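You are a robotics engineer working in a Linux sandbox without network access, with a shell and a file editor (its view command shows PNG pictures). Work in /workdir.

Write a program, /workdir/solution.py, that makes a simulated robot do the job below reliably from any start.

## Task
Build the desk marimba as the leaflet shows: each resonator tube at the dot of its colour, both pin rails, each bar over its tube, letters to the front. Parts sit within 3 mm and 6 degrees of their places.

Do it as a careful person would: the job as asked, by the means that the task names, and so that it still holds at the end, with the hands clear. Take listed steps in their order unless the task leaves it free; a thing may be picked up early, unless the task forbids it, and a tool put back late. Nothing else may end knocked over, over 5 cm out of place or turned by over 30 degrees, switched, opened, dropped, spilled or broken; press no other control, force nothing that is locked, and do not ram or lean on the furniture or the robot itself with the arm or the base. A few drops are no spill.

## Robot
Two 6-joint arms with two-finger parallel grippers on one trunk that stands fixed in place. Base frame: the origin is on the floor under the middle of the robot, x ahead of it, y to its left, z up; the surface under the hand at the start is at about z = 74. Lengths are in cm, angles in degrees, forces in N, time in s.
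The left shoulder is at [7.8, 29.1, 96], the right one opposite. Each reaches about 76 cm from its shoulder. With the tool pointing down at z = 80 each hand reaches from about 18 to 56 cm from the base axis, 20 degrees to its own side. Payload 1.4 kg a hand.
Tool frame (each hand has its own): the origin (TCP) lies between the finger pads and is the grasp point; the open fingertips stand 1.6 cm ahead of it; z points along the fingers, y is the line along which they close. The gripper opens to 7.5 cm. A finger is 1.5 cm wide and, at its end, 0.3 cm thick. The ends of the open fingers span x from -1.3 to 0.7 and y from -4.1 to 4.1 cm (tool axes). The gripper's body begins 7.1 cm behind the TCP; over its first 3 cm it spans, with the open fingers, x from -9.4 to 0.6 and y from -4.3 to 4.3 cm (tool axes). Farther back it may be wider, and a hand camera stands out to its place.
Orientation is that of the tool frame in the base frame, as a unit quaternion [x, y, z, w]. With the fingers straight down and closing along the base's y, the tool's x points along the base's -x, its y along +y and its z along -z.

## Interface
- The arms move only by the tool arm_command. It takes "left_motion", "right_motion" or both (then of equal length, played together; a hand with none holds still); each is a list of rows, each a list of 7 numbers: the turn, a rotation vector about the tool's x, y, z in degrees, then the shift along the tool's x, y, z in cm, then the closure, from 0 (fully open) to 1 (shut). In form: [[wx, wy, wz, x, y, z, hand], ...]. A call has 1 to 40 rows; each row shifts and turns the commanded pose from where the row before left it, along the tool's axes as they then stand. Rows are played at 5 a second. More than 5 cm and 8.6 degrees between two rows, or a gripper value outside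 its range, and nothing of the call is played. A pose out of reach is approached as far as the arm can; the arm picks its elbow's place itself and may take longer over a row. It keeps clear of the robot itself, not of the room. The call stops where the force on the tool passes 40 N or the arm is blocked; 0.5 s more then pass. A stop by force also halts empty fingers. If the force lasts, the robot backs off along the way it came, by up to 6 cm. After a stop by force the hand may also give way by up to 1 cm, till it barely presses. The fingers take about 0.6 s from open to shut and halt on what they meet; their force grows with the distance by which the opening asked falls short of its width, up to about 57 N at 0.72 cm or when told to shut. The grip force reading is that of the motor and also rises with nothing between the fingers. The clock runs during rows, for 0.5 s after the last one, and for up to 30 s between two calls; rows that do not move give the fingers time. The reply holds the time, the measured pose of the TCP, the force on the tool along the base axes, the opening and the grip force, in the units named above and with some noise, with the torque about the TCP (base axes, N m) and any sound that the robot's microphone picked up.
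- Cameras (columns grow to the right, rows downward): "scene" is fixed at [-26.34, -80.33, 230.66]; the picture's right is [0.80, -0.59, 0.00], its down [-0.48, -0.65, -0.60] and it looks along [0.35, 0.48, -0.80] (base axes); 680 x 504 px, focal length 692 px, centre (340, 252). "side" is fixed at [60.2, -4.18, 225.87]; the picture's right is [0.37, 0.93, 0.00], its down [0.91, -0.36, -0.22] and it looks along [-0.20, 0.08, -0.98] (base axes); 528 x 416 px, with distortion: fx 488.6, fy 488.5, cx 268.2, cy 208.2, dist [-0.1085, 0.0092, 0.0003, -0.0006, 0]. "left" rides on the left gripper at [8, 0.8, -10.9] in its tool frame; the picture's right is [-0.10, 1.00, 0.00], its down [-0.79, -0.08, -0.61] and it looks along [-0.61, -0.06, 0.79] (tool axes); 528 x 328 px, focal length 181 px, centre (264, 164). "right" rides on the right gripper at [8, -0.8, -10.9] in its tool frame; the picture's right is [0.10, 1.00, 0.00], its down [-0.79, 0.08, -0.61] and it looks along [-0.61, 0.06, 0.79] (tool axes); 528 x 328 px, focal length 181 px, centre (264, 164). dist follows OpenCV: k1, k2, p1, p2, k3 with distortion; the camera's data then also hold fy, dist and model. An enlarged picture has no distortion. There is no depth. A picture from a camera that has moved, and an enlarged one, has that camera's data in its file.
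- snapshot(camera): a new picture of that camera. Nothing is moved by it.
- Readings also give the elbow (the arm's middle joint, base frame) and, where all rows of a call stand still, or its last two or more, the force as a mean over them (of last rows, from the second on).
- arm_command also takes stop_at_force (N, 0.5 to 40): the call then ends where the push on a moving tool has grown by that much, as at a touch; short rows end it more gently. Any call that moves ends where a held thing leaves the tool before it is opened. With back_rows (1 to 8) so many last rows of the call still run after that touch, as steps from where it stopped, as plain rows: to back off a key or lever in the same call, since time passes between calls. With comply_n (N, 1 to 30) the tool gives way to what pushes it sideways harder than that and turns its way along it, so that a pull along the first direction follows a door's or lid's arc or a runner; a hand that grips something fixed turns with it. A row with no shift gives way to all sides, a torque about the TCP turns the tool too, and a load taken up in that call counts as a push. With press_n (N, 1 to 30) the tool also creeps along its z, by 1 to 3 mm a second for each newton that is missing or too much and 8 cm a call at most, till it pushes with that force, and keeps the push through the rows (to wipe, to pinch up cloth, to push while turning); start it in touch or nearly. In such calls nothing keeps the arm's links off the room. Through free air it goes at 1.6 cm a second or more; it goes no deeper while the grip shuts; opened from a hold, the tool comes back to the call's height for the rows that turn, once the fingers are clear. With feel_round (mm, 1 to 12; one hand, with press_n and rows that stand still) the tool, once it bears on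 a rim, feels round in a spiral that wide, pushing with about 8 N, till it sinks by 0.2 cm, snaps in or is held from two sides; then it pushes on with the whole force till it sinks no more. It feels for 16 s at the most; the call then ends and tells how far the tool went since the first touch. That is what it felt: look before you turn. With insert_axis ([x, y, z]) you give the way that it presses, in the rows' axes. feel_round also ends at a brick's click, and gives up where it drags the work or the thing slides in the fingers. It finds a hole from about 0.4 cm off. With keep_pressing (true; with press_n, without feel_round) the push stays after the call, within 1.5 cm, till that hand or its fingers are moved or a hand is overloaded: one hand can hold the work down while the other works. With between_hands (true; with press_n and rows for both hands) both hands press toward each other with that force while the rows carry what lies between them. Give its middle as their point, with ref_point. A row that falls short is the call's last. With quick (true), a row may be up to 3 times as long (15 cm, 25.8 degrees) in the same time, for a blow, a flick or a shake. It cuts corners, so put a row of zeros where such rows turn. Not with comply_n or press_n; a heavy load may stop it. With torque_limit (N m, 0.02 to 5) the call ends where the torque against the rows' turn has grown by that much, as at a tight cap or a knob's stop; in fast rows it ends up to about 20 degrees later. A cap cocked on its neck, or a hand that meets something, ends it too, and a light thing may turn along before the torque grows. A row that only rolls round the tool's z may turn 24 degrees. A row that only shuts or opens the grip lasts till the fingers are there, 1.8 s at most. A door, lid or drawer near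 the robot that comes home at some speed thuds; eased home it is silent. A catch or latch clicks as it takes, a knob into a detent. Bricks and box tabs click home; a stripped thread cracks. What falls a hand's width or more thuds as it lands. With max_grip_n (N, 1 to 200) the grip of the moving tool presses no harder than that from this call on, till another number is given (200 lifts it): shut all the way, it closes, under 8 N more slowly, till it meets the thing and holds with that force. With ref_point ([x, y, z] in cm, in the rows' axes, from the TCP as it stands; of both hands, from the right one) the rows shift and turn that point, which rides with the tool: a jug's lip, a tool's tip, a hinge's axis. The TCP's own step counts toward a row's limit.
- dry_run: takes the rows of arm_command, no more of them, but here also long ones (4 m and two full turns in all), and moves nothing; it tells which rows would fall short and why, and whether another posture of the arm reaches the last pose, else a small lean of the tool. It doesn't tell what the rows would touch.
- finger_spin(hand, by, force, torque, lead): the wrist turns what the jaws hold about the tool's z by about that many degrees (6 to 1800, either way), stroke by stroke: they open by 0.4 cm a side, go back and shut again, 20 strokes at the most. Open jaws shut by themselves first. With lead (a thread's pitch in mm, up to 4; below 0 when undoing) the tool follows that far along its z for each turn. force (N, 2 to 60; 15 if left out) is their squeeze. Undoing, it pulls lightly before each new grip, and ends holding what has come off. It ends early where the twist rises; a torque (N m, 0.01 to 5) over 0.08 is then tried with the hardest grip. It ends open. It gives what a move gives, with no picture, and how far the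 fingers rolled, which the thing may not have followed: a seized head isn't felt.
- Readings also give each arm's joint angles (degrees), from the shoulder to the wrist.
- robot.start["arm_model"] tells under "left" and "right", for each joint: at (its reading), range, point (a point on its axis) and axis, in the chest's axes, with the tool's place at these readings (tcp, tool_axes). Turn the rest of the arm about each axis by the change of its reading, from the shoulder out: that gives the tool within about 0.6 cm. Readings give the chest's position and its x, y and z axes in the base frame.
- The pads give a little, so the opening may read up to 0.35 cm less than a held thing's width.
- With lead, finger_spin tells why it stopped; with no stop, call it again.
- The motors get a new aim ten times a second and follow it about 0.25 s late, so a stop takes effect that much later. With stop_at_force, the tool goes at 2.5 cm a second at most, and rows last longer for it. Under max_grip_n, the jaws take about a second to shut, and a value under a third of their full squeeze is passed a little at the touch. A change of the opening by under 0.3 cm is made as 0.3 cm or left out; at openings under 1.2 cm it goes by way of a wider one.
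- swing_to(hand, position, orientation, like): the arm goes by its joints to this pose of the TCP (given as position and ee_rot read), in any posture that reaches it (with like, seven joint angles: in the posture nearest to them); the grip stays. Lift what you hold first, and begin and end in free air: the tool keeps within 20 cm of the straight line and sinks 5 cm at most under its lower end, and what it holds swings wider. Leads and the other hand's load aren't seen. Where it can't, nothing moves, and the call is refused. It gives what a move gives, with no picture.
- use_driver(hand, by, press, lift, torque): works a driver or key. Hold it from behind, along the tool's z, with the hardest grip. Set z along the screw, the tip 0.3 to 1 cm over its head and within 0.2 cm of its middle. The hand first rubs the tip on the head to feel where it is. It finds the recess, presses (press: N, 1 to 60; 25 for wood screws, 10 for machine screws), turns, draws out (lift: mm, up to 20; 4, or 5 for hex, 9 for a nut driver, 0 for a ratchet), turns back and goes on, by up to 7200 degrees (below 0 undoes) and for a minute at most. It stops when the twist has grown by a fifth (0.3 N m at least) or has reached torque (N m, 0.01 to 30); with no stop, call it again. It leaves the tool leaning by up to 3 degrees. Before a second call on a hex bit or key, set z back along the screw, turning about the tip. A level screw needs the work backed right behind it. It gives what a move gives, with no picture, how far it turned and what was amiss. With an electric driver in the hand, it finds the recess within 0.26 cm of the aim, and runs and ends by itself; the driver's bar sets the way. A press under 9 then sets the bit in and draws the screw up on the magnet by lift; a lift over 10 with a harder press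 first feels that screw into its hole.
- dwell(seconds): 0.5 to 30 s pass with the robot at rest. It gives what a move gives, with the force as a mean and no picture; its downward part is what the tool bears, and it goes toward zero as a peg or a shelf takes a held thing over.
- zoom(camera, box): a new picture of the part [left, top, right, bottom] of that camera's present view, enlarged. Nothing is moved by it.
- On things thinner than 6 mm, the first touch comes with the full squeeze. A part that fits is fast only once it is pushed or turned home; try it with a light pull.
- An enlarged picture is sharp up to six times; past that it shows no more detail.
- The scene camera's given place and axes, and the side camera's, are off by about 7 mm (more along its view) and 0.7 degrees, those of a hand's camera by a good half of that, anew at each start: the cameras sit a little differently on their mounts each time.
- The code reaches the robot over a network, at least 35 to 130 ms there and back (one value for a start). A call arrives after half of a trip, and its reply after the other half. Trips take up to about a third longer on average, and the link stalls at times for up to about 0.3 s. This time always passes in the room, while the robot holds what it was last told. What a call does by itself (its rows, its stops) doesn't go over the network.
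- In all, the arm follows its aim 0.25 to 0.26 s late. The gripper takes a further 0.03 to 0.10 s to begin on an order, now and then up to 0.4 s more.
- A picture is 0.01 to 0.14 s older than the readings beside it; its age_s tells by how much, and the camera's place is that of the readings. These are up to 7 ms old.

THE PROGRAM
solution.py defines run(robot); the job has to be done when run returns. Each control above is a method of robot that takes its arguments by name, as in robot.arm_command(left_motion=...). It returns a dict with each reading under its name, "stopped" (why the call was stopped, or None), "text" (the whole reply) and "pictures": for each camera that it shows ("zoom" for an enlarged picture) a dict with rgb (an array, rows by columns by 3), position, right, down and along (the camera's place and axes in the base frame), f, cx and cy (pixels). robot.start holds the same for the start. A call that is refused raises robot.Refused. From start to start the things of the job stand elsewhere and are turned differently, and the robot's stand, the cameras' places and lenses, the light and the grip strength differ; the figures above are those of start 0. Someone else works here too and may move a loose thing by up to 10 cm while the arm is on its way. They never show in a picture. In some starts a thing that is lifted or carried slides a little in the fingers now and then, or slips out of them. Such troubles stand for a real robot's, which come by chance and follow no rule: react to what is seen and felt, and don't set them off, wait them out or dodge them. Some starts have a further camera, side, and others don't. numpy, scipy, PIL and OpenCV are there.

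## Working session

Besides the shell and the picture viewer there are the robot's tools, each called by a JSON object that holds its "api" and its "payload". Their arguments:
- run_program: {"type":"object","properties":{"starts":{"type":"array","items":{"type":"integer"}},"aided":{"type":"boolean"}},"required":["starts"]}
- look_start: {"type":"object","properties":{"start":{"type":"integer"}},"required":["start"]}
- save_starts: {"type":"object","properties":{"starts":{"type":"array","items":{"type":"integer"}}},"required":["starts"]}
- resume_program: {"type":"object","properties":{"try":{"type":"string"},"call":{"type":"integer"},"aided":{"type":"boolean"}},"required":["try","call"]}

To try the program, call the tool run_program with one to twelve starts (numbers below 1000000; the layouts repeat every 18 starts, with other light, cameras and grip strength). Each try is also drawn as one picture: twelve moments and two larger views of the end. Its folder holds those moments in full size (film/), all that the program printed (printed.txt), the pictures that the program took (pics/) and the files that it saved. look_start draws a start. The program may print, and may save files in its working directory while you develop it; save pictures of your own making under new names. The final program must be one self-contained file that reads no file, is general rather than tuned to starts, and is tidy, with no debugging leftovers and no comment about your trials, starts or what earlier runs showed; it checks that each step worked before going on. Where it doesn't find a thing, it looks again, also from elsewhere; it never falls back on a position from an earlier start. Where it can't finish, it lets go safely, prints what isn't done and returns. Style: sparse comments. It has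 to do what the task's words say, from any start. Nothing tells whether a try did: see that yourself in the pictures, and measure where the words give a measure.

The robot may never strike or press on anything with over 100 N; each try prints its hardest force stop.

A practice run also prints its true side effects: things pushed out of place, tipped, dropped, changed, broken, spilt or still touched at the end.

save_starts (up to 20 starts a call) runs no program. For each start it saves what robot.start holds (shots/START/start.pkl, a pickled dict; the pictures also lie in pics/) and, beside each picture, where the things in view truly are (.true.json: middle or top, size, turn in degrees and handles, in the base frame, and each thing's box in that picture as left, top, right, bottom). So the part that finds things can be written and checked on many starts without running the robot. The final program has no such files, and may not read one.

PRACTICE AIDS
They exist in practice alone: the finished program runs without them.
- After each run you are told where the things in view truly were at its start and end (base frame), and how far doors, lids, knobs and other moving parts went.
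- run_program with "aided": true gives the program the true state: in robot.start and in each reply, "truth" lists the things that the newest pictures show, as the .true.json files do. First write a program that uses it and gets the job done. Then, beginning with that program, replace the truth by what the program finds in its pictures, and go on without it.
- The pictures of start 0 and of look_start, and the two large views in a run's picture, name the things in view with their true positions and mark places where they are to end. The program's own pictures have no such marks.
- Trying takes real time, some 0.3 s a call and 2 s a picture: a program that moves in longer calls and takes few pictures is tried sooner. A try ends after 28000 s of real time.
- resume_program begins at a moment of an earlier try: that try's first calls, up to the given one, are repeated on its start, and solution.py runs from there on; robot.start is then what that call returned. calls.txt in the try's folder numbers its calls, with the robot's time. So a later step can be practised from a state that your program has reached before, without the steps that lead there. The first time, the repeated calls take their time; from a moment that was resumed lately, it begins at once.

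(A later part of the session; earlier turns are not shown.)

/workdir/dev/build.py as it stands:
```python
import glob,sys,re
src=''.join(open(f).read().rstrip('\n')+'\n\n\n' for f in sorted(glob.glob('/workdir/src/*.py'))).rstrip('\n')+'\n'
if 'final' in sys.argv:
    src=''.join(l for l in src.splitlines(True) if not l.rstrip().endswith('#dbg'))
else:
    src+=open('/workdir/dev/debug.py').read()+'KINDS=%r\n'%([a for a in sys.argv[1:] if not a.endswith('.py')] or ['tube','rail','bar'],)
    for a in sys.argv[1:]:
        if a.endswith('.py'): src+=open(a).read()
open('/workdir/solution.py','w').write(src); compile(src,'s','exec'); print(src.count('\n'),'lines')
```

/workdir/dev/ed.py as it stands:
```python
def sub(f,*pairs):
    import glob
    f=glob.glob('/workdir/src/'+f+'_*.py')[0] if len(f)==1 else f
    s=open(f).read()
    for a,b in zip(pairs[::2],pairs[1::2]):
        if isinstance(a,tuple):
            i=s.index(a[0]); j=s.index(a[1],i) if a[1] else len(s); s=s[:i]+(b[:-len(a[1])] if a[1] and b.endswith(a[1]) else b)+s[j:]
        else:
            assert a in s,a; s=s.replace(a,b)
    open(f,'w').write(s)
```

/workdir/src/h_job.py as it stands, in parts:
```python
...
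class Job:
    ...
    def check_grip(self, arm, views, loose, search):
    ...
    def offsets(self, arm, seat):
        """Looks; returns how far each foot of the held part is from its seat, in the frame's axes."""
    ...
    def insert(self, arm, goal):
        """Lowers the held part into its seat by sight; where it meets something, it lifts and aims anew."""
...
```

```bash
cd /workdir; python3 - <<'E'
import sys; sys.path.insert(0,'dev')
from ed import sub
sub('h','''    def offsets(self, arm, seat):''','''    def offsets(self, arm, seat, swivelled):''',
'''        if not (self.check_grip(arm, views, (2, 0.5, 0.5, 0.04, 0.2, 0.2), 0.4)
                or self.check_grip(arm, views, (12, 2, 2, 0.1, 1, 1), 1.4)):
''','''        loose = (12, 0.5, 0.5, 0.04, 1, 0.4) if swivelled else (2, 0.5, 0.5, 0.04, 0.2, 0.2)
        if not (self.check_grip(arm, views, loose, 0.4) or self.check_grip(arm, views, (12, 2, 2, 0.1, 1, 1), 1.4)):
''','''        aim, height, waits, free = part.entry + 1.3, np.inf, 0, arm.force[2]
''','''        aim, height, waits, blocked, free = part.entry + 1.3, np.inf, 0, False, arm.force[2]
''','self.offsets(arm, seat)','self.offsets(arm, seat, blocked)')
E
python3 dev/build.py; dev/lg 32_235 458 480 250; dev/lg 32_227 262 284 200 'plan|dest|travel|!!|offsets|observe'
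```

```text
1758 lines
460 observe right level [.08 -.32 .08] | red bar .99/132 [.28 -.05 -.1] | frame .83/586 [.04 .17 .03]
460 plan red bar 0 left (29.0 9.0 76.0 y60 t10 r0) makeshift 0 totals [1.27]
461 travel right (26.0 -38.0 98.0 y-0 t-0 r0) off [.4 .14 .06] [-18. -6. 111. 72. . -18.]
462 travel left (29.0 9.0 89.8 y60 t10 r0) off [-.86 -.39 .23] [-39. 9. 112. 60. 6. -98.]
463 missed purple bar
463 missed orange bar
463 observe left level [-.52 -.59 -.02] | red bar .90/75 [1.33 -1.34 -.51] | frame .82/738 [-. .16 .03]
463 pick 4.0 off [1.55 -1.82 -12.33] [.54 -.71 -4.49] change [1.56 -1.69 -.27] [-.53 . -3.02]
465 missed red bar
465 observe left level [.05 -.3 .05] | frame .82/565 [. -.01 .]
468 missed red bar
468 observe left level [-.12 .1 .03] | frame .82/750 [-.01 .01 .]
468 !! red bar: the red bar is not where it was
469 travel left (30.0 6.9 89.8 y64 t10 r-0) off [-.03 -.06 -.28] [-40. 14. 107. 59. 7. -104.]
470 travel left (26.0 12.0 98.0 y-0 t-0 r0) off [.1 .05 -.09] [-35. 6. 99. 74. -2. -36.]
474 observe left level [-.2 -.48 -.2] | frame .74/1048 [.42 .3 .16] | purple bar .85/88 [.57 -.84 -.3] | orange bar .95/119 [.1 -.4 -.47] | red bar .94/309 [-.6 1.82 -.21]
474 plan red bar 0 left (29.6 -.4 76.0 y63 t-0 r0) makeshift 0 totals [3.2]
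475 travel left (29.6 -.4 89.7 y63 t-0 r0) off [-.43 .32 .19] [-45. 21. 98. 59. -3. -107.]
476 observe left level [-.23 .09 .17] | red bar .90/119 [.56 .15 -.24] | frame .81/675 [-.12 .2 .08] | teal bar .80/63 [.56 1.02 -.15]
476 pick 4.0 off [-.01 -.52 -11.99] [.38 .05 -.8] change [.38 .3 .] [. . .11]
478 observe left level [.36 -.22 -.05] | red bar .93/145 [.01 .03 -.11] | frame .77/538 [.09 .27 .07]
478 pick 1.7 off [-.17 .25 -2.5] [-.21 -.46 .02] change [.43 .29 .] [. . .01]
480 observe left level [.15 .19 -.02] | red bar .93/171 [.45 1.02 .01]
480 pick 1.7 off [.07 .06 -.06] [-.19 -.39 .13] change [.42 .29 .] [. . .06]
262 travel right (26.0 -38.0 98.0 y-0 t-0 r0) off [-.17 -.26 .21] [-19. -5. 110. 74. -. -19.]
263 travel left (20.4 25.7 89.0 y18 t-20 r0) off [-.21 .13 -.02] [-3. 9. 126. 68. -7. -20.]
264 observe left level [-2.4 .1 .74] | front rail .77/431 [-1.16 .71 .] | rear rail .93/280 [.5 .01 .22] | frame .83/293 [.16 -.21 -.02]
267 observe left level [.14 .1 .29] | purple tube .91/104 [1.15 .32 -.54] | front rail .79/866 [.85 .17 .06] | rear rail .95/648 [.11 .1 .09] | frame .82/285 [-.02 -.42 -.08]
269 observe left level [.08 -.29 -.01] | purple tube .97/30 [.6 -2.75 -.63] | front rail .83/291 [.84 -.1 .02] | rear rail .94/274 [.01 .55 .02]
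271 observe left level [-.11 -1.4 -.46] | purple tube 1.00/43 [-1.31 -2.19 -.01]
275 destination direct 5.0 best .4
276 travel left (38.1 -10.0 90.8 y57 t-20 r0) off [.38 .02 .6] [-40. 60. 35. 84. -19. -97.]
277 observe left level [.13 .83 -.44] | rear rail .84/277 [-.51 -.3 .1] | teal bar 1.00/82 [.06 -.04 -.13] | front rail .91/339 [-.23 -.82 .05]
280 observe left level [-1.65 -1.39 1.] | frame .81/733 [-.24 -.16 -.04] | rear rail .89/825 [-.4 -.6 .13] | teal bar .99/296 [1.72 -.29 .01] | front rail .93/768 [-.55 -1.55 .12] | red bar .98/145 [.
280 !! purple tube: the place of the purple tube is out of reach
281 travel left (38.3 -9.8 90.8 y56 t-19 r1) off [-.47 .3 -.67] [-40. 59. 39. 83. -19. -97.]
282 travel left (35.9 3.6 90.8 y-120 t-20 r0) off [-.42 -.33 -.16] [-55. 44. 68. 80. 18. 62.]
283 observe left level [1.03 2.3 .59] | frame .87/500 [-.15 .47 .01] | rear rail .86/227 [-.16 -1.21 -.] | front rail .95/201 [.39 -.35 -.]
```

{"api": "run_program", "payload": {"starts": [237,238,239,240,241,242,243,244,245,246,247,248]}}

```text
start 237: the program ran to its end; ended at 1057 s after 696 calls; force stops 0; side effects: none; picture: runs/033_start237/film.png
truly, at the start (base frame, cm): marimba frame middle [50.0, 16.1, 78.9], turned -88.0 degrees; resonator tube middle [22.8, 53.1, 77.7], turned -99.0 degrees; tone bar middle [43.5, -16.2, 74.7], turned -90.0 degrees; resonator tube middle [27.3, -15.2, 77.2], turned -88.0 degrees; tone bar middle [46.7, 45.2, 74.7], turned -92.0 degrees; resonator tube middle [29.1, 37.0, 76.8], turned -99.0 degrees; tone bar middle [44.4, 51.6, 74.7], turned -87.0 degrees; resonator tube middle [24.0, -32.0, 76.6], turned -92.0 degrees; tone bar middle [43.2, -29.0, 74.7], turned -100.0 degrees; resonator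 tube middle [38.4, 58.1, 76.3], turned -64.0 degrees; tone bar middle [50.0, -10.1, 74.7], turned -96.0 degrees; resonator tube middle [27.0, -8.4, 76.0], turned -98.0 degrees; tone bar middle [51.3, 58.6, 74.7], turned -98.0 degrees; resonator tube middle [25.1, 45.4, 75.7], turned -80.0 degrees; tone bar middle [44.5, 38.5, 74.7], turned -90.0 degrees; resonator tube middle [27.1, -23.7, 75.6], turned -77.0 degrees
truly, at the end (base frame, cm): marimba frame middle [50.0, 16.1, 78.9], turned -88.0 degrees; resonator tube middle [49.4, 30.5, 79.1], turned 145.0 degrees; tone bar middle [49.4, 30.6, 84.4], turned -88.0 degrees; resonator tube middle [49.7, 26.5, 79.6], turned -76.0 degrees; tone bar middle [49.6, 26.5, 84.4], turned -88.0 degrees; resonator tube middle [49.8, 22.4, 80.0], turned -172.0 degrees; tone bar middle [49.8, 22.4, 84.4], turned -88.0 degrees; resonator tube middle [49.8, 18.1, 80.1], turned -43.0 degrees; tone bar middle [50.0, 18.3, 84.4], turned -88.0 degrees; resonator tube middle [50.0, 14.1, 80.5], turned -156.0 degrees; tone bar middle [50.2, 14.2, 84.4], turned -88.0 degrees; resonator tube middle [50.2, 10.0, 80.8], turned -90.0 degrees; tone bar middle [50.3, 10.0, 84.4], turned -89.0 degrees; resonator tube middle [50.4, 5.9, 81.0], turned 145.0 degrees; tone bar middle [50.3, 6.0, 84.4], turned -88.0 degrees; resonator tube middle [50.6, 1.8, 81.2], turned -99.0 degrees
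The marimba is built.

start 238: the program ran to its end; ended at 1077 s after 713 calls; force stops 0; side effects: none; picture: runs/033_start238/film.png
truly, at the start (base frame, cm): marimba frame middle [42.2, 9.0, 78.9], turned -82.0 degrees; resonator tube middle [22.9, 45.8, 77.7], turned -59.0 degrees; tone bar middle [43.2, -22.4, 74.7], turned -90.0 degrees; resonator tube middle [29.2, -20.8, 77.2], turned -97.0 degrees; tone bar middle [37.7, 39.2, 74.7], turned -86.0 degrees; resonator tube middle [18.1, 35.3, 76.8], turned -88.0 degrees; tone bar middle [41.2, 46.9, 74.7], turned -92.0 degrees; resonator tube middle [24.4, -35.5, 76.6], turned -111.0 degrees; tone bar middle [41.1, -36.2, 74.7], turned -117.0 degrees; resonator tube middle [22.8, 54.7, 76.3], turned -76.0 degrees; tone bar middle [45.0, -15.1, 74.7], turned -89.0 degrees; resonator tube middle [23.1, -14.8, 76.0], turned -99.0 degrees; tone bar middle [40.1, 55.9, 74.7], turned -97.0 degrees; resonator tube middle [23.9, 39.4, 75.7], turned -91.0 degrees; tone bar middle [35.3, 32.3, 74.7], turned -90.0 degrees; resonator tube middle [21.8, -28.5, 75.6], turned -102.0 degrees
truly, at the end (base frame, cm): marimba frame middle [42.2, 9.1, 78.9], turned -82.0 degrees; resonator tube middle [40.2, 23.3, 79.1], turned -158.0 degrees; tone bar middle [40.3, 23.4, 84.4], turned -82.0 degrees; resonator tube middle [41.0, 19.2, 79.6], turned -77.0 degrees; tone bar middle [40.9, 19.3, 84.4], turned -83.0 degrees; resonator tube middle [41.5, 15.1, 80.0], turned 169.0 degrees; tone bar middle [41.4, 15.3, 84.4], turned -82.0 degrees; resonator tube middle [42.0, 11.1, 80.1], turned 43.0 degrees; tone bar middle [41.9, 11.2, 84.4], turned -82.0 degrees; resonator tube middle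 [42.4, 7.0, 80.5], turned -157.0 degrees; tone bar middle [42.5, 7.2, 84.4], turned -82.0 degrees; resonator tube middle [42.9, 3.0, 80.8], turned -107.0 degrees; tone bar middle [43.1, 3.1, 84.4], turned -83.0 degrees; resonator tube middle [43.6, -1.1, 81.0], turned 129.0 degrees; tone bar middle [43.6, -1.0, 84.4], turned -82.0 degrees; resonator tube middle [44.2, -5.1, 81.2], turned 149.0 degrees
rear rail: the rear rail slipped out
rear rail: the rear rail slipped out
The marimba is built.

start 239: the program ran to its end; ended at 1132 s after 759 calls; force stops 0; side effects: none; picture: runs/033_start239/film.png
truly, at the start (base frame, cm): marimba frame middle [48.3, 10.9, 78.9], turned -96.0 degrees; resonator tube middle [31.4, 45.6, 77.7], turned -111.0 degrees; tone bar middle [48.6, -22.0, 74.7], turned -88.0 degrees; resonator tube middle [32.6, -20.2, 77.2], turned -103.0 degrees; tone bar middle [47.4, 40.2, 74.7], turned -88.0 degrees; resonator tube middle [29.8, 32.9, 76.8], turned -65.0 degrees; tone bar middle [47.5, 46.8, 74.7], turned -86.0 degrees; resonator tube middle [44.1, -38.4, 76.6], turned -113.0 degrees; tone bar middle [61.0, -37.0, 74.7], turned -92.0 degrees; resonator tube middle [34.0, 54.8, 76.3], turned -109.0 degrees; tone bar middle [47.5, -14.6, 74.7], turned 86.0 degrees; resonator tube middle [33.5, -14.5, 76.0], turned -90.0 degrees; tone bar middle [55.6, 56.8, 74.7], turned -97.0 degrees; resonator tube middle [31.0, 39.3, 75.7], turned -83.0 degrees; tone bar middle [49.9, 34.1, 74.7], turned -94.0 degrees; resonator tube middle [30.5, -29.5, 75.6], turned -95.0 degrees
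truly, at the end (base frame, cm): marimba frame middle [48.3, 10.9, 78.9], turned -96.0 degrees; resonator tube middle [49.8, 25.2, 79.1], turned 150.0 degrees; tone bar middle [49.8, 25.3, 84.4], turned -96.0 degrees; resonator tube middle [49.3, 21.1, 79.6], turned -53.0 degrees; tone bar middle [49.5, 21.2, 84.4], turned -96.0 degrees; resonator tube middle [48.9, 17.0, 80.0], turned -141.0 degrees; tone bar middle [49.1, 17.1, 84.4], turned -96.0 degrees; resonator tube middle [48.6, 12.9, 80.1], turned -43.0 degrees; tone bar middle [48.7, 13.1, 84.4], turned -96.0 degrees; resonator tube middle [48.0, 8.9, 80.5], turned 148.0 degrees; tone bar middle [48.2, 9.0, 84.4], turned -96.0 degrees; resonator tube middle [47.7, 4.8, 80.8], turned -103.0 degrees; tone bar middle [47.7, 4.9, 84.4], turned -96.0 degrees; resonator tube middle [47.2, 0.7, 81.0], turned -175.0 degrees; tone bar middle [47.4, 0.8, 84.4], turned -96.0 degrees; resonator tube middle [46.8, -3.4, 81.2], turned -33.0 degrees
The marimba is built.

start 240: the program ran to its end; ended at 1434 s after 929 calls; force stops 0; side effects: none; picture: runs/033_start240/film.png
truly, at the start (base frame, cm): marimba frame middle [44.9, 4.6, 78.9], turned -112.0 degrees; resonator tube middle [23.4, 42.2, 77.7], turned -99.0 degrees; tone bar middle [42.4, -26.5, 74.7], turned -88.0 degrees; resonator tube middle [19.4, -24.8, 77.2], turned -99.0 degrees; tone bar middle [41.0, 34.1, 74.7], turned -89.0 degrees; resonator tube middle [22.7, 29.3, 76.8], turned -73.0 degrees; tone bar middle [40.7, 41.4, 74.7], turned -97.0 degrees; resonator tube middle [24.6, -39.0, 76.6], turned -92.0 degrees; tone bar middle [46.0, -39.5, 74.7], turned -104.0 degrees; resonator tube middle [24.0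, 50.9, 76.3], turned -54.0 degrees; tone bar middle [37.9, -20.5, 74.7], turned -86.0 degrees; resonator tube middle [19.6, -19.1, 76.0], turned -104.0 degrees; tone bar middle [43.8, 52.0, 74.7], turned -96.0 degrees; resonator tube middle [17.8, 35.5, 75.7], turned -99.0 degrees; tone bar middle [40.8, 28.1, 74.7], turned -91.0 degrees; resonator tube middle [22.2, -33.0, 75.6], turned -86.0 degrees
truly, at the end (base frame, cm): marimba frame middle [44.9, 4.7, 78.9], turned -112.0 degrees; resonator tube middle [50.3, 18.0, 79.1], turned 173.0 degrees; tone bar middle [50.4, 18.0, 84.4], turned -111.0 degrees; resonator tube middle [48.8, 14.2, 79.6], turned -117.0 degrees; tone bar middle [48.8, 14.3, 84.4], turned -112.0 degrees; resonator tube middle [47.3, 10.3, 80.0], turned -54.0 degrees; tone bar middle [47.2, 10.5, 84.4], turned -112.0 degrees; resonator tube middle [45.7, 6.6, 80.1], turned 35.0 degrees; tone bar middle [45.7, 6.7, 84.4], turned -112.0 degrees; resonator tube middle [44.1, 2.9, 80.5], turned -156.0 degrees; tone bar middle [44.1, 2.9, 84.4], turned -112.0 degrees; resonator tube middle [42.6, -1.0, 80.8], turned -163.0 degrees; tone bar middle [42.7, -0.9, 84.4], turned -112.0 degrees; resonator tube middle [41.0, -4.9, 81.0], turned -27.0 degrees; tone bar middle [41.2, -4.7, 84.4], turned -112.0 degrees; resonator tube middle [39.6, -8.6, 81.2], turned -84.0 degrees
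orange tube: the orange tube does not go in
pink tube: the pink tube slipped out
front rail: the left arm was stopped: stopped in row 4 (left hand): the held thing left th
While letting go: the front rail slipped out
yellow bar: the yellow bar slipped out
teal bar: the teal bar slipped out
The marimba is built.

start 241: the program ran to its end; ended at 926 s after 627 calls; force stops 0; side effects: none; picture: runs/033_start241/film.png
truly, at the start (base frame, cm): marimba frame middle [37.7, 1.0, 78.9], turned -90.0 degrees; resonator tube middle [23.0, 37.0, 77.7], turned -105.0 degrees; tone bar middle [47.7, -30.3, 74.7], turned -95.0 degrees; resonator tube middle [29.6, -30.0, 77.2], turned -83.0 degrees; tone bar middle [45.9, 28.9, 74.7], turned -91.0 degrees; resonator tube middle [22.2, 23.5, 76.8], turned -102.0 degrees; tone bar middle [38.8, 35.4, 74.7], turned -88.0 degrees; resonator tube middle [22.3, -44.4, 76.6], turned -77.0 degrees; tone bar middle [36.6, -44.2, 74.7], turned -99.0 degrees; resonator tube middle [19.3, 45.9, 76.3], turned -60.0 degrees; tone bar middle [36.7, -22.9, 74.7], turned -89.0 degrees; resonator tube middle [18.5, -24.2, 76.0], turned -95.0 degrees; tone bar middle [41.1, 46.4, 74.7], turned -122.0 degrees; resonator tube middle [24.6, 30.2, 75.7], turned -125.0 degrees; tone bar middle [38.6, 23.3, 74.7], turned -91.0 degrees; resonator tube middle [21.1, -38.1, 75.6], turned -65.0 degrees
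truly, at the end (base frame, cm): marimba frame middle [37.6, 1.0, 78.9], turned -90.0 degrees; resonator tube middle [37.6, 15.4, 79.1], turned -139.0 degrees; tone bar middle [37.4, 15.4, 84.4], turned -90.0 degrees; resonator tube middle [37.5, 11.2, 79.6], turned 11.0 degrees; tone bar middle [37.6, 11.3, 84.4], turned -90.0 degrees; resonator tube middle [37.5, 7.2, 80.0], turned 166.0 degrees; tone bar middle [37.6, 7.3, 84.4], turned -90.0 degrees; resonator tube middle [37.6, 3.0, 80.1], turned 9.0 degrees; tone bar middle [37.5, 3.2, 84.4], turned -90.0 degrees; resonator tube middle [37.6, -1.1, 80.5], turned 165.0 degrees; tone bar middle [37.6, -0.9, 84.4], turned -90.0 degrees; resonator tube middle [37.7, -5.1, 80.8], turned -149.0 degrees; tone bar middle [37.8, -5.0, 84.4], turned -90.0 degrees; resonator tube middle [37.7, -9.2, 81.0], turned 89.0 degrees; tone bar middle [37.8, -9.1, 84.4], turned -90.0 degrees; resonator tube middle [37.7, -13.4, 81.2], turned -2.0 degrees
The marimba is built.

start 242: the program ran to its end; ended at 1048 s after 714 calls; force stops 0; side effects: none; picture: runs/033_start242/film.png
truly, at the start (base frame, cm): marimba frame middle [47.2, 15.8, 78.9], turned -98.0 degrees; resonator tube middle [34.9, 58.1, 77.7], turned -112.0 degrees; tone bar middle [45.6, -16.3, 74.7], turned -92.0 degrees; resonator tube middle [26.8, -15.7, 77.2], turned -102.0 degrees; tone bar middle [54.4, 43.7, 74.7], turned -89.0 degrees; resonator tube middle [25.2, 38.0, 76.8], turned -63.0 degrees; tone bar middle [46.4, 51.9, 74.7], turned -87.0 degrees; resonator tube middle [31.4, -32.7, 76.6], turned -68.0 degrees; tone bar middle [48.3, -28.0, 74.7], turned -87.0 degrees; resonator tube middle [27.8, 56.5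, 76.3], turned -81.0 degrees; tone bar middle [47.8, -8.3, 74.7], turned -100.0 degrees; resonator tube middle [22.6, -7.4, 76.0], turned -91.0 degrees; tone bar middle [47.7, 59.5, 74.7], turned -103.0 degrees; resonator tube middle [32.4, 47.6, 75.7], turned -56.0 degrees; tone bar middle [44.5, 38.5, 74.7], turned -90.0 degrees; resonator tube middle [24.1, -24.6, 75.6], turned -74.0 degrees
truly, at the end (base frame, cm): marimba frame middle [47.2, 15.9, 78.9], turned -98.0 degrees; resonator tube middle [49.1, 30.0, 79.1], turned -91.0 degrees; tone bar middle [49.2, 30.2, 84.4], turned -98.0 degrees; resonator tube middle [48.6, 25.9, 79.6], turned 37.0 degrees; tone bar middle [48.6, 26.1, 84.4], turned -98.0 degrees; resonator tube middle [48.0, 21.9, 80.0], turned -123.0 degrees; tone bar middle [48.0, 22.1, 84.4], turned -98.0 degrees; resonator tube middle [47.4, 17.9, 80.1], turned -46.0 degrees; tone bar middle [47.6, 18.0, 84.4], turned -98.0 degrees; resonator tube middle [46.8, 13.9, 80.5], turned 157.0 degrees; tone bar middle [46.9, 13.9, 84.4], turned -98.0 degrees; resonator tube middle [46.4, 9.8, 80.8], turned -147.0 degrees; tone bar middle [46.3, 9.9, 84.4], turned -98.0 degrees; resonator tube middle [45.7, 5.8, 81.0], turned -147.0 degrees; tone bar middle [45.9, 5.8, 84.4], turned -98.0 degrees; resonator tube middle [45.1, 1.5, 81.2], turned -113.0 degrees
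red bar: the red bar is not where it was
purple bar: the purple bar slipped out
The marimba is built.

start 243: the program ran to its end; ended at 1010 s after 698 calls; force stops 0; side effects: none; picture: runs/033_start243/film.png
truly, at the start (base frame, cm): marimba frame middle [47.8, -1.9, 78.9], turned -91.0 degrees; resonator tube middle [23.8, 36.2, 77.7], turned -101.0 degrees; tone bar middle [45.5, -30.1, 74.7], turned -91.0 degrees; resonator tube middle [23.1, -33.2, 77.2], turned -82.0 degrees; tone bar middle [52.2, 29.7, 74.7], turned -83.0 degrees; resonator tube middle [30.3, 23.7, 76.8], turned -91.0 degrees; tone bar middle [44.2, 36.5, 74.7], turned -89.0 degrees; resonator tube middle [38.9, -45.2, 76.6], turned -97.0 degrees; tone bar middle [55.1, -47.3, 74.7], turned -113.0 degrees; resonator tube middle [30.1, 35.6, 76.3], turned -113.0 degrees; tone bar middle [45.6, -24.4, 74.7], turned -87.0 degrees; resonator tube middle [32.0, -22.2, 76.0], turned -86.0 degrees; tone bar middle [44.8, 45.6, 74.7], turned -76.0 degrees; resonator tube middle [23.0, 25.4, 75.7], turned -96.0 degrees; tone bar middle [47.3, 22.0, 74.7], turned -84.0 degrees; resonator tube middle [24.8, -39.6, 75.6], turned -113.0 degrees
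truly, at the end (base frame, cm): marimba frame middle [47.7, -1.8, 78.9], turned -92.0 degrees; resonator tube middle [48.1, 12.6, 79.1], turned 139.0 degrees; tone bar middle [48.3, 12.7, 84.4], turned -92.0 degrees; resonator tube middle [48.1, 8.5, 79.6], turned 71.0 degrees; tone bar middle [48.1, 8.6, 84.4], turned -92.0 degrees; resonator tube middle [47.8, 4.5, 80.0], turned -106.0 degrees; tone bar middle [48.0, 4.5, 84.4], turned -91.0 degrees; resonator tube middle [47.8, 0.2, 80.1], turned -3.0 degrees; tone bar middle [47.7, 0.4, 84.4], turned -92.0 degrees; resonator tube middle [47.7, -3.8, 80.5], turned 133.0 degrees; tone bar middle [47.7, -3.7, 84.4], turned -92.0 degrees; resonator tube middle [47.5, -7.9, 80.8], turned -27.0 degrees; tone bar middle [47.5, -7.8, 84.4], turned -92.0 degrees; resonator tube middle [47.4, -12.0, 81.0], turned -60.0 degrees; tone bar middle [47.4, -11.9, 84.4], turned -92.0 degrees; resonator tube middle [47.3, -16.2, 81.2], turned 31.0 degrees
yellow bar: the left arm was stopped: stopped in row 3 (left hand): the held thing left th
While letting go: the yellow bar slipped out
The marimba is built.

start 244: the program ran to its end; ended at 1018 s after 698 calls; force stops 0; side effects: none; picture: runs/033_start244/film.png
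truly, at the start (base frame, cm): marimba frame middle [48.6, -0.5, 78.9], turned -84.0 degrees; resonator tube middle [34.5, 33.7, 77.7], turned -95.0 degrees; tone bar middle [42.7, -31.3, 74.7], turned -94.0 degrees; resonator tube middle [22.8, -24.1, 77.2], turned -84.0 degrees; tone bar middle [48.6, 30.0, 74.7], turned -91.0 degrees; resonator tube middle [34.0, 25.5, 76.8], turned -94.0 degrees; tone bar middle [49.2, 36.3, 74.7], turned -89.0 degrees; resonator tube middle [27.9, -48.1, 76.6], turned -124.0 degrees; tone bar middle [48.1, -44.1, 74.7], turned -79.0 degrees; resonator tube middle [24.8, 42.1, 76.3], turned -126.0 degrees; tone bar middle [42.6, -23.3, 74.7], turned -89.0 degrees; resonator tube middle [28.6, -24.7, 76.0], turned -102.0 degrees; tone bar middle [49.8, 46.4, 74.7], turned -80.0 degrees; resonator tube middle [28.0, 24.6, 75.7], turned -96.0 degrees; tone bar middle [50.4, 22.6, 74.7], turned -89.0 degrees; resonator tube middle [25.5, -38.1, 75.6], turned -53.0 degrees
truly, at the end (base frame, cm): marimba frame middle [48.6, -0.4, 78.9], turned -84.0 degrees; resonator tube middle [47.1, 14.0, 79.1], turned -158.0 degrees; tone bar middle [47.1, 14.0, 84.4], turned -84.0 degrees; resonator tube middle [47.4, 9.7, 79.6], turned -104.0 degrees; tone bar middle [47.6, 9.9, 84.4], turned -84.0 degrees; resonator tube middle [48.0, 5.8, 80.0], turned -161.0 degrees; tone bar middle [47.9, 5.9, 84.4], turned -84.0 degrees; resonator tube middle [48.4, 1.6, 80.1], turned 7.0 degrees; tone bar middle [48.3, 1.7, 84.4], turned -84.0 degrees; resonator tube middle [48.8, -2.4, 80.5], turned 95.0 degrees; tone bar middle [48.8, -2.3, 84.4], turned -84.0 degrees; resonator tube middle [49.2, -6.6, 80.8], turned -88.0 degrees; tone bar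 middle [49.2, -6.4, 84.4], turned -84.0 degrees; resonator tube middle [49.8, -10.6, 81.0], turned -84.0 degrees; tone bar middle [49.7, -10.4, 84.4], turned -84.0 degrees; resonator tube middle [50.1, -14.8, 81.2], turned -33.0 degrees
The marimba is built.

start 245: the program ran to its end; ended at 1123 s after 696 calls; force stops 0; side effects: none; picture: runs/033_start245/film.png
truly, at the start (base frame, cm): marimba frame middle [44.4, 0.7, 78.9], turned -102.0 degrees; resonator tube middle [19.6, 36.2, 77.7], turned -80.0 degrees; tone bar middle [41.1, -30.2, 74.7], turned -94.0 degrees; resonator tube middle [25.5, -31.4, 77.2], turned -77.0 degrees; tone bar middle [40.1, 30.5, 74.7], turned -88.0 degrees; resonator tube middle [27.6, 24.2, 76.8], turned -97.0 degrees; tone bar middle [37.5, 36.9, 74.7], turned -94.0 degrees; resonator tube middle [34.1, -47.4, 76.6], turned -86.0 degrees; tone bar middle [50.3, -45.4, 74.7], turned -84.0 degrees; resonator tube middle [26.5, 45.7, 76.3], turned -83.0 degrees; tone bar middle [42.5, -23.2, 74.7], turned -92.0 degrees; resonator tube middle [26.1, -23.5, 76.0], turned -101.0 degrees; tone bar middle [41.6, 47.6, 74.7], turned -105.0 degrees; resonator tube middle [19.6, 25.8, 75.7], turned -83.0 degrees; tone bar middle [40.0, 24.9, 74.7], turned -90.0 degrees; resonator tube middle [27.0, -39.9, 75.6], turned -74.0 degrees
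truly, at the end (base frame, cm): marimba frame middle [44.4, 0.7, 78.9], turned -102.0 degrees; tone bar middle [47.5, 14.9, 84.4], turned -102.0 degrees; resonator tube middle [46.6, 10.8, 79.6], turned 46.0 degrees; tone bar middle [46.6, 10.9, 84.4], turned -102.0 degrees; resonator tube middle [45.6, 6.8, 80.0], turned -150.0 degrees; tone bar middle [45.7, 6.9, 84.4], turned -102.0 degrees; resonator tube middle [44.7, 2.7, 80.1], turned 1.0 degrees; tone bar middle [44.8, 2.9, 84.4], turned -102.0 degrees; resonator tube middle [43.9, -1.2, 80.5], turned 130.0 degrees; tone bar middle [44.0, -1.1, 84.4], turned -102.0 degrees; resonator tube middle [43.1, -5.4, 80.8], turned -31.0 degrees; tone bar middle [43.2, -5.1, 84.4], turned -102.0 degrees; resonator tube middle [42.2, -9.4, 81.0], turned 155.0 degrees; tone bar middle [42.2, -9.1, 84.4], turned -102.0 degrees; resonator tube middle [41.3, -13.3, 81.2], turned 52.0 degrees; tone bar middle [41.5, -13.2, 84.4], turned -102.0 degrees
purple tube: the place of the purple tube is out of reach
The marimba is built.

start 246: the program ran to its end; ended at 1173 s after 768 calls; force stops 0; side effects: none; picture: runs/033_start246/film.png
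truly, at the start (base frame, cm): marimba frame middle [47.9, -0.7, 78.9], turned -87.0 degrees; resonator tube middle [23.9, 36.3, 77.7], turned -86.0 degrees; tone bar middle [45.5, -31.1, 74.7], turned -85.0 degrees; resonator tube middle [23.0, -22.6, 77.2], turned -80.0 degrees; tone bar middle [44.3, 29.7, 74.7], turned -93.0 degrees; resonator tube middle [30.0, 22.8, 76.8], turned -70.0 degrees; tone bar middle [42.7, 35.8, 74.7], turned -91.0 degrees; resonator tube middle [33.4, -44.5, 76.6], turned -70.0 degrees; tone bar middle [47.6, -45.3, 74.7], turned -103.0 degrees; resonator tube middle [32.3, 42.2, 76.3], turned -79.0 degrees; tone bar middle [50.0, -23.3, 74.7], turned -89.0 degrees; resonator tube middle [35.4, -20.7, 76.0], turned -106.0 degrees; tone bar middle [45.9, 43.7, 74.7], turned -86.0 degrees; resonator tube middle [26.7, 29.5, 75.7], turned -114.0 degrees; tone bar middle [48.6, 23.8, 74.7], turned -93.0 degrees; resonator tube middle [30.4, -38.0, 75.6], turned -83.0 degrees
truly, at the end (base frame, cm): marimba frame middle [47.9, -0.7, 78.9], turned -87.0 degrees; resonator tube middle [47.2, 13.7, 79.1], turned 161.0 degrees; tone bar middle [47.3, 13.8, 84.4], turned -87.0 degrees; resonator tube middle [47.3, 9.6, 79.6], turned -31.0 degrees; tone bar middle [47.5, 9.7, 84.4], turned -87.0 degrees; resonator tube middle [47.5, 5.5, 80.0], turned -84.0 degrees; tone bar middle [47.6, 5.6, 84.4], turned -87.0 degrees; resonator tube middle [47.9, 1.3, 80.1], turned 18.0 degrees; tone bar middle [47.7, 1.5, 84.4], turned -87.0 degrees; resonator tube middle [47.9, -2.6, 80.5], turned 173.0 degrees; tone bar middle [48.2, -2.6, 84.4], turned -87.0 degrees; resonator tube middle [48.3, -6.9, 80.8], turned -49.0 degrees; tone bar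 middle [48.2, -6.7, 84.4], turned -87.0 degrees; resonator tube middle [48.4, -10.8, 81.0], turned -101.0 degrees; tone bar middle [48.4, -10.8, 84.4], turned -87.0 degrees; resonator tube middle [48.7, -15.1, 81.2], turned 11.0 degrees
The marimba is built.

start 247: the program ran to its end; ended at 1095 s after 782 calls; force stops 0; side effects: none; picture: runs/033_start247/film.png
truly, at the start (base frame, cm): marimba frame middle [39.8, 9.8, 78.9], turned -94.0 degrees; resonator tube middle [21.0, 47.4, 77.7], turned -89.0 degrees; tone bar middle [44.1, -21.1, 74.7], turned -85.0 degrees; resonator tube middle [27.4, -21.2, 77.2], turned -91.0 degrees; tone bar middle [40.0, 39.0, 74.7], turned -88.0 degrees; resonator tube middle [19.5, 30.5, 76.8], turned -104.0 degrees; tone bar middle [37.5, 46.5, 74.7], turned -94.0 degrees; resonator tube middle [28.0, -38.5, 76.6], turned -112.0 degrees; tone bar middle [47.8, -33.5, 74.7], turned -94.0 degrees; resonator tube middle [18.0, 54.4, 76.3], turned -103.0 degrees; tone bar middle [48.2, -13.8, 74.7], turned -94.0 degrees; resonator tube middle [32.1, -14.5, 76.0], turned -82.0 degrees; tone bar middle [37.4, 55.0, 74.7], turned -73.0 degrees; resonator tube middle [22.5, 37.5, 75.7], turned -76.0 degrees; tone bar middle [39.5, 33.5, 74.7], turned -90.0 degrees; resonator tube middle [20.0, -25.9, 75.6], turned -127.0 degrees
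truly, at the end (base frame, cm): marimba frame middle [39.8, 9.8, 78.9], turned -94.0 degrees; resonator tube middle [40.7, 24.2, 79.1], turned 161.0 degrees; tone bar middle [40.8, 24.3, 84.4], turned -94.0 degrees; resonator tube middle [40.5, 20.0, 79.6], turned -131.0 degrees; tone bar middle [40.5, 20.2, 84.4], turned -94.0 degrees; resonator tube middle [40.3, 16.0, 80.0], turned -175.0 degrees; tone bar middle [40.2, 16.1, 84.4], turned -94.0 degrees; resonator tube middle [39.9, 11.7, 80.1], turned 13.0 degrees; tone bar middle [39.9, 12.0, 84.4], turned -94.0 degrees; resonator tube middle [39.7, 7.9, 80.5], turned -140.0 degrees; tone bar middle [39.6, 7.9, 84.4], turned -94.0 degrees; resonator tube middle [39.4, 3.6, 80.8], turned -38.0 degrees; tone bar middle [39.4, 3.8, 84.4], turned -94.0 degrees; resonator tube middle [39.0, -0.4, 81.0], turned -116.0 degrees; tone bar middle [39.1, -0.3, 84.4], turned -94.0 degrees; resonator tube middle [38.7, -4.6, 81.2], turned 51.0 degrees
pink tube: the pink tube slipped out
pink tube: the pink tube does not go in
The marimba is built.

start 248: the program ran to its end; ended at 1240 s after 772 calls; force stops 0; side effects: none; picture: runs/033_start248/film.png
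truly, at the start (base frame, cm): marimba frame middle [49.2, 8.9, 78.9], turned -97.0 degrees; resonator tube middle [41.7, 48.1, 77.7], turned -67.0 degrees; tone bar middle [48.4, -21.7, 74.7], turned -87.0 degrees; resonator tube middle [33.6, -21.1, 77.2], turned -102.0 degrees; tone bar middle [52.9, 39.2, 74.7], turned -90.0 degrees; resonator tube middle [32.3, 33.4, 76.8], turned -102.0 degrees; tone bar middle [58.4, 47.0, 74.7], turned -93.0 degrees; resonator tube middle [33.0, -38.3, 76.6], turned -84.0 degrees; tone bar middle [46.8, -38.0, 74.7], turned -115.0 degrees; resonator tube middle [31.8, 51.4, 76.3], turned -66.0 degrees; tone bar middle [49.7, -15.3, 74.7], turned -92.0 degrees; resonator tube middle [31.5, -13.8, 76.0], turned -100.0 degrees; tone bar middle [53.0, 57.4, 74.7], turned -70.0 degrees; resonator tube middle [35.3, 39.8, 75.7], turned -103.0 degrees; tone bar middle [51.0, 32.3, 74.7], turned -96.0 degrees; resonator tube middle [28.6, -29.9, 75.6], turned -89.0 degrees
truly, at the end (base frame, cm): marimba frame middle [49.2, 8.9, 78.9], turned -97.0 degrees; resonator tube middle [50.8, 23.1, 79.1], turned -172.0 degrees; tone bar middle [50.8, 23.3, 84.4], turned -97.0 degrees; resonator tube middle [50.3, 19.2, 79.6], turned -107.0 degrees; tone bar middle [50.3, 19.2, 84.4], turned -97.0 degrees; resonator tube middle [50.0, 15.1, 80.0], turned -176.0 degrees; tone bar middle [49.9, 15.1, 84.4], turned -97.0 degrees; resonator tube middle [49.5, 11.0, 80.1], turned 10.0 degrees; tone bar middle [49.5, 11.1, 84.4], turned -97.0 degrees; resonator tube middle [48.9, 6.9, 80.5], turned 180.0 degrees; tone bar middle [48.9, 7.0, 84.4], turned -97.0 degrees; resonator tube middle [48.6, 2.9, 80.8], turned -108.0 degrees;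 tone bar middle [48.5, 2.9, 84.4], turned -97.0 degrees; resonator tube middle [48.0, -1.2, 81.0], turned 158.0 degrees; tone bar middle [48.0, -1.1, 84.4], turned -97.0 degrees; resonator tube middle [47.7, -5.5, 81.2], turned 28.0 degrees
purple bar: the place of the purple bar is out of reach
The marimba is built.
```

```bash
cd /workdir; python3 dev/drift.py 033 | tail -14; for s in 240 243 247 242 248; do dev/lg 33_$s 0 1100 120 '!!'; done; cat > dev/ins <<'E'
#!/bin/bash
/workdir/dev/lg $1 $2 $3 200 'offsets|BLOCK|grip|travel' | sed -E 's/^[0-9]+ (offsets|BLOCKED)/ \1/; s/^([0-9]+ travel [a-z]+ \([^)]*\)).*/\1/' | tr -d '\n' | sed -E 's/([0-9]+ (grip|travel))/\n\1/g'; echo
E
chmod +x dev/ins
```

```text
 [-0.74 -0.18  0.   -0.01 -0.18 -0.02]
 [-0.16 -0.01  0.    0.   -0.07  0.03]
 [ 0.29  0.1   0.    0.02  0.02  0.11]
 [ 0.9   0.22  0.    0.04  0.06  0.17]]
red 12 0.17 0.17 [-0.12 -0.04 -0.01]
orange 13 0.08 0.46 [-0.16 -0.07  0.01]
yellow 12 0.0 0.0 [-0.12 -0.07  0.01]
green 12 0.17 0.25 [-0.12 -0.03  0.05]
teal 12 0.08 0.08 [-0.3  -0.04  0.02]
blue 12 0.17 0.25 [-0.21 -0.1  -0.07]
purple 12 0.0 0.0 [-0.13 -0.06  0.03]
pink 13 0.23 0.69 [-0.14 -0.08 -0.03]
033_start240 orange tube 115 6 [-0.76 -0.14  0.    0.   -0.08 -0.13]
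033_start247 pink tube 366 6 [ 0.08  0.11  0.    0.   -0.18  0.17]
186 !! orange tube: the orange tube does not go in
416 !! pink tube: the pink tube slipped out
570 !! front rail: the left arm was stopped: stopped in row 4 (left hand): the held thing left the tool; the commanded p
571 !! While letting go: the front rail slipped out
708 !! yellow bar: the yellow bar slipped out
801 !! teal bar: the teal bar slipped out
929 !! The marimba is built.
490 !! yellow bar: the left arm was stopped: stopped in row 3 (left hand): the held thing left the tool; the commanded p
491 !! While letting go: the yellow bar slipped out
698 !! The marimba is built.
325 !! pink tube: the pink tube slipped out
423 !! pink tube: the pink tube does not go in
782 !! The marimba is built.
407 !! red bar: the red bar is not where it was
642 !! purple bar: the purple bar slipped out
714 !! The marimba is built.
691 !! purple bar: the place of the purple bar is out of reach
772 !! The marimba is built.
```

```bash
cd /workdir; dev/ins 33_240 115 186; dev/ins 33_247 366 423; dev/lg 33_243 484 496 200; grep -E "^ *(489|490|491) " runs/033_start243/calls.txt | cut -c1-200
```

```text
117 grip 1.00/54 [.09 .55 .] [.02 .1 -.07]
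118 travel left (48.7 14.5 93.9 y-80 t10 r-0)
121 grip .86/78 [-.63 -.08 .] [. -.08 -.11] offsets .84/497 [-.08 -.48 1.29] [-.86 -.63 -.84] [-3.7 .7 -.6]
125 grip .84/75 [-.12 -.03 .] [. . -.02] offsets .85/527 [-.03 .15 .37] [.12 .26 .29] [-.6 1.2 .6]
127 grip .78/76 [-.01 -.03 .] [-. -. .] offsets .86/528 [.02 .01 .39] [-.15 -.12 -.08] [-.3 . .4]
129 grip .79/72 [. -.01 -.] [. -. .] offsets .81/503 [.02 -.04 -.58] [-.13 -.1 .01] [2.8 -1.3 7.6]
131 grip .82/73 [-.04 -.02 .] [. -.01 .] offsets .86/484 [.01 -.04 -.57] [.09 .42 .21] [-1.9 -.5 17.5] BLOCKED
136 grip .76/76 [-.04 -.03 .] [. -. .] offsets .83/498 [.07 -.09 .11] [.07 -.07 -.1] [.1 . .3]
140 grip .82/75 [-.01 -.02 -.] [. . -.] offsets .85/498 [.04 -.08 .24] [.09 -.06 .14] [-3.3 .6 -.1]
144 grip .82/75 [.01 -.01 -.] [. . -.] offsets .84/518 [-. .03 .31] [.21 .01 -.16] [-.3 . .6]
146 grip .79/71 [-.02 -.01 -.] [. -.01 .01] offsets .87/493 [-.01 -.05 -.56] [.18 -.03 .07] [2.5 -1.1 5.6]
148 grip .77/72 [-.02 -. -.] [. -. .] offsets .87/489 [-.01 -.05 -.56] [.29 .3 .27] [.6 -.5 18.2] BLOCKED
152 grip .86/73 [-.07 -.02 .] [-. -.01 .] offsets .82/511 [.17 .09 .09] [-.3 -.01 -.26] [.7 -.9 .3]
154 grip .87/75 [. .05 .] [-. . -.02] offsets .83/492 [.09 .09 .35] [-.13 .46 -.16] [-.6 .5 1.2]
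156 grip .83/72 [.02 .01 .] [-. . .] offsets .84/493 [-.02 -.07 -.55] [.05 -.28 .17] [-1.3 .1 6.8]
158 grip .81/70 [-.57 .04 -.] [. -.03 -.02] offsets .86/498 [.04 -.03 -.6] [-.31 .08 .87] [-.9 -.8 16.6] BLOCKED
163 grip .75/79 [-.47 -. .] [. -.05 .] offsets .88/477 [-.11 -.23 .04] [-.56 -.18 -.12] [-.3 -.8 .4]
165 grip .81/76 [-.04 .01 .] [-. -. -.] offsets .87/502 [-.04 -.1 .38] [-.15 -.08 .13] [.9 . 1.1]
167 grip .86/71 [-.04 -.01 .] [. -.01 .] offsets .84/496 [.03 .02 -.56] [.11 -.28 .2] [-.8 .8 1.3]
169 grip .78/73 [-1.14 .05 -.] [. -.07 -.03] offsets .86/504 [.13 .05 -.65] [-.41 .75 .37] [1.4 -1.5 17.7] BLOCKED
174 grip .74/80 [-1.06 -.01 .] [-. -.16 .05] offsets .84/490 [-.27 -.05 .14] [-1.17 -.29 -.06] [.4 -.1 1.2]
176 grip .80/75 [-.07 .05 -.] [-. -.01 -.] offsets .88/499 [-.11 .05 .3] [-.34 .43 -.01] [.9 .2 .]
178 grip .84/73 [-.07 .02 -.] [-. -.01 .] offsets .88/489 [-.16 .05 -.17] [-.22 .31 .22] [-.8 .1 11.3] BLOCKED
183 grip .79/77 [-.08 .03 -.] [-. -.01 .] offsets .88/500 [.06 -.07 .17] [.09 .11 -.05] [-2. .2 -.5]
185 grip .81/73 [-.03 .02 -.] [-. -.01 .] offsets .88/500 [.03 -.08 -.54] [.16 .33 .06] [.9 -.5 9.1] BLOCKED

368 grip 1.00/54 [.03 -.26 -.] [-.05 -.08 .02]
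369 travel right (38.9 -3.8 90.6 y71 t10 r0)
372 grip .97/61 [.44 .02 .] [. -.1 .11] offsets .88/326 [.16 -.41 1.55] [-.06 1.05 -.76] [-1. -.7 .7]
376 grip .95/58 [-.16 .05 -.] [. -.05 .04] offsets .86/322 [.16 .05 .26] [-.46 -. -.01] [-.9 -.9 .5]
378 grip .95/57 [-.2 .04 -.] [. -.03 .02] offsets .90/325 [.07 .01 .32] [-.14 -.14 -.11] [-.8 -.8 .7]
380 grip 1.00/54 [-.09 . -.] [. -.01 .] offsets .87/306 [.16 -.1 -.35] [-.62 -.1 .03] [1.9 1.5 10.7] BLOCKED
384 grip .95/58 [-.15 .02 -.] [-. -.02 .01] offsets .89/326 [.04 -.07 .2] [-.31 .35 -.08] [-.7 -1.3 .5]
386 grip 1.00/53 [.06 -. -.] [. .01 -.] offsets .88/306 [.1 -.11 -.37] [-.24 .13 .04] [1.3 1.9 11.8] BLOCKED
391 grip .91/57 [-.06 -. .] [. -. -.] offsets .88/328 [.02 .15 .29] [.35 .08 .] [-.8 .6 .9]
395 grip .97/56 [-.01 . .] [. -. .] offsets .88/323 [.1 .03 .15] [-.34 .49 .03] [-.1 -.4 .8]
397 grip .97/55 [.01 -.02 .] [. -.01 .01] offsets .89/304 [.18 -.05 -.32] [-.3 -.52 .33] [.2 2.3 12.5] BLOCKED
401 grip .94/57 [-.15 .01 -.] [-. -.01 -.] offsets .88/329 [-. -.02 .15] [.14 .25 -.15] [-3.1 -1.8 .4]
404 grip .91/58 [-.01 .01 .] [-. . -.] offsets .88/327 [-.06 -.01 .31] [-.17 -.17 -.05] [1.1 -.2 1.4]
406 grip 1.00/53 [.11 -.01 -.] [. .01 -.] offsets .86/311 [.06 -.1 -.35] [-.18 -.27 -.01] [.4 .6 9.7] BLOCKED
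411 grip .97/58 [-.06 .01 .] [-. -. -.] offsets .87/333 [-.18 .04 .28] [-. .22 .11] [.5 -.2 1.7]
414 grip .87/58 [. .01 -.] [. -. .] offsets .86/325 [-.08 .01 .28] [-.18 .25 -.15] [-.3 -.7 .]
416 grip 1.00/53 [.05 -.01 -.] [. . -.] offsets .86/301 [.16 -.1 -.35] [-.14 .01 -.03] [1.5 .7 12.8] BLOCKED
420 grip .92/57 [-.07 . .] [-. -.01 .] offsets .88/325 [.1 -.05 .23] [-.11 -.1 .13] [-.7 -.1 .9]
422 grip 1.00/53 [.05 -.01 -.] [. .01 -.] offsets .87/305 [.14 -.1 -.36] [-.26 -. .15] [1. .5 12.1] BLOCKED
485 observe left level [.3 .1 -.08] | yellow bar .99/118 [.16 -.01 -.01] | blue bar .99/126 [.03 .01 .01] | purple bar 1.00/149 [-.54 -.07 -.02]
485 pick 1.7 off [-.12 -.1 -2.7] [-.23 .82 -.17] change [.09 -.3 -.03] [.03 . .1]
487 observe left level [.23 -.13 -.01] | yellow bar 1.00/162 [.39 .02 .01] | blue bar .98/154 [-.12 -.05 -.] | purple bar 1.00/86 [.09 .1 .]
487 pick 1.7 off [-.08 .03 .08] [-.51 -.09 -.21] change [.09 -.3 -.03] [.02 . .06]
488 at [-.09 .1 -.07] [-.1 -1. .2]
489 gap 3.36 [-3.6 .3 2.3]
490 TEXT stopped in row 3 (left hand): the held thing left the tool; the commanded pose is now the measured one
490 !! yellow bar: the left arm was stopped: stopped in row 3 (left hand): the held thing left the tool; the commanded pose is now the measured one
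491 !! While letting go: the yellow bar slipped out
493 travel left (44.2 36.6 90.0 y0 t20 r0) off [.01 -.01 -.01] [11. 19. 102. 40. -5. 9.]
494 travel left (36.0 30.0 96.0 y50 t10 r0) off [.27 -.04 .19] [3. 6. 102. 64. 5. -46.]
489 683.0 s arm_command
490 684.3 s arm_command
491 686.1 s arm_command
```

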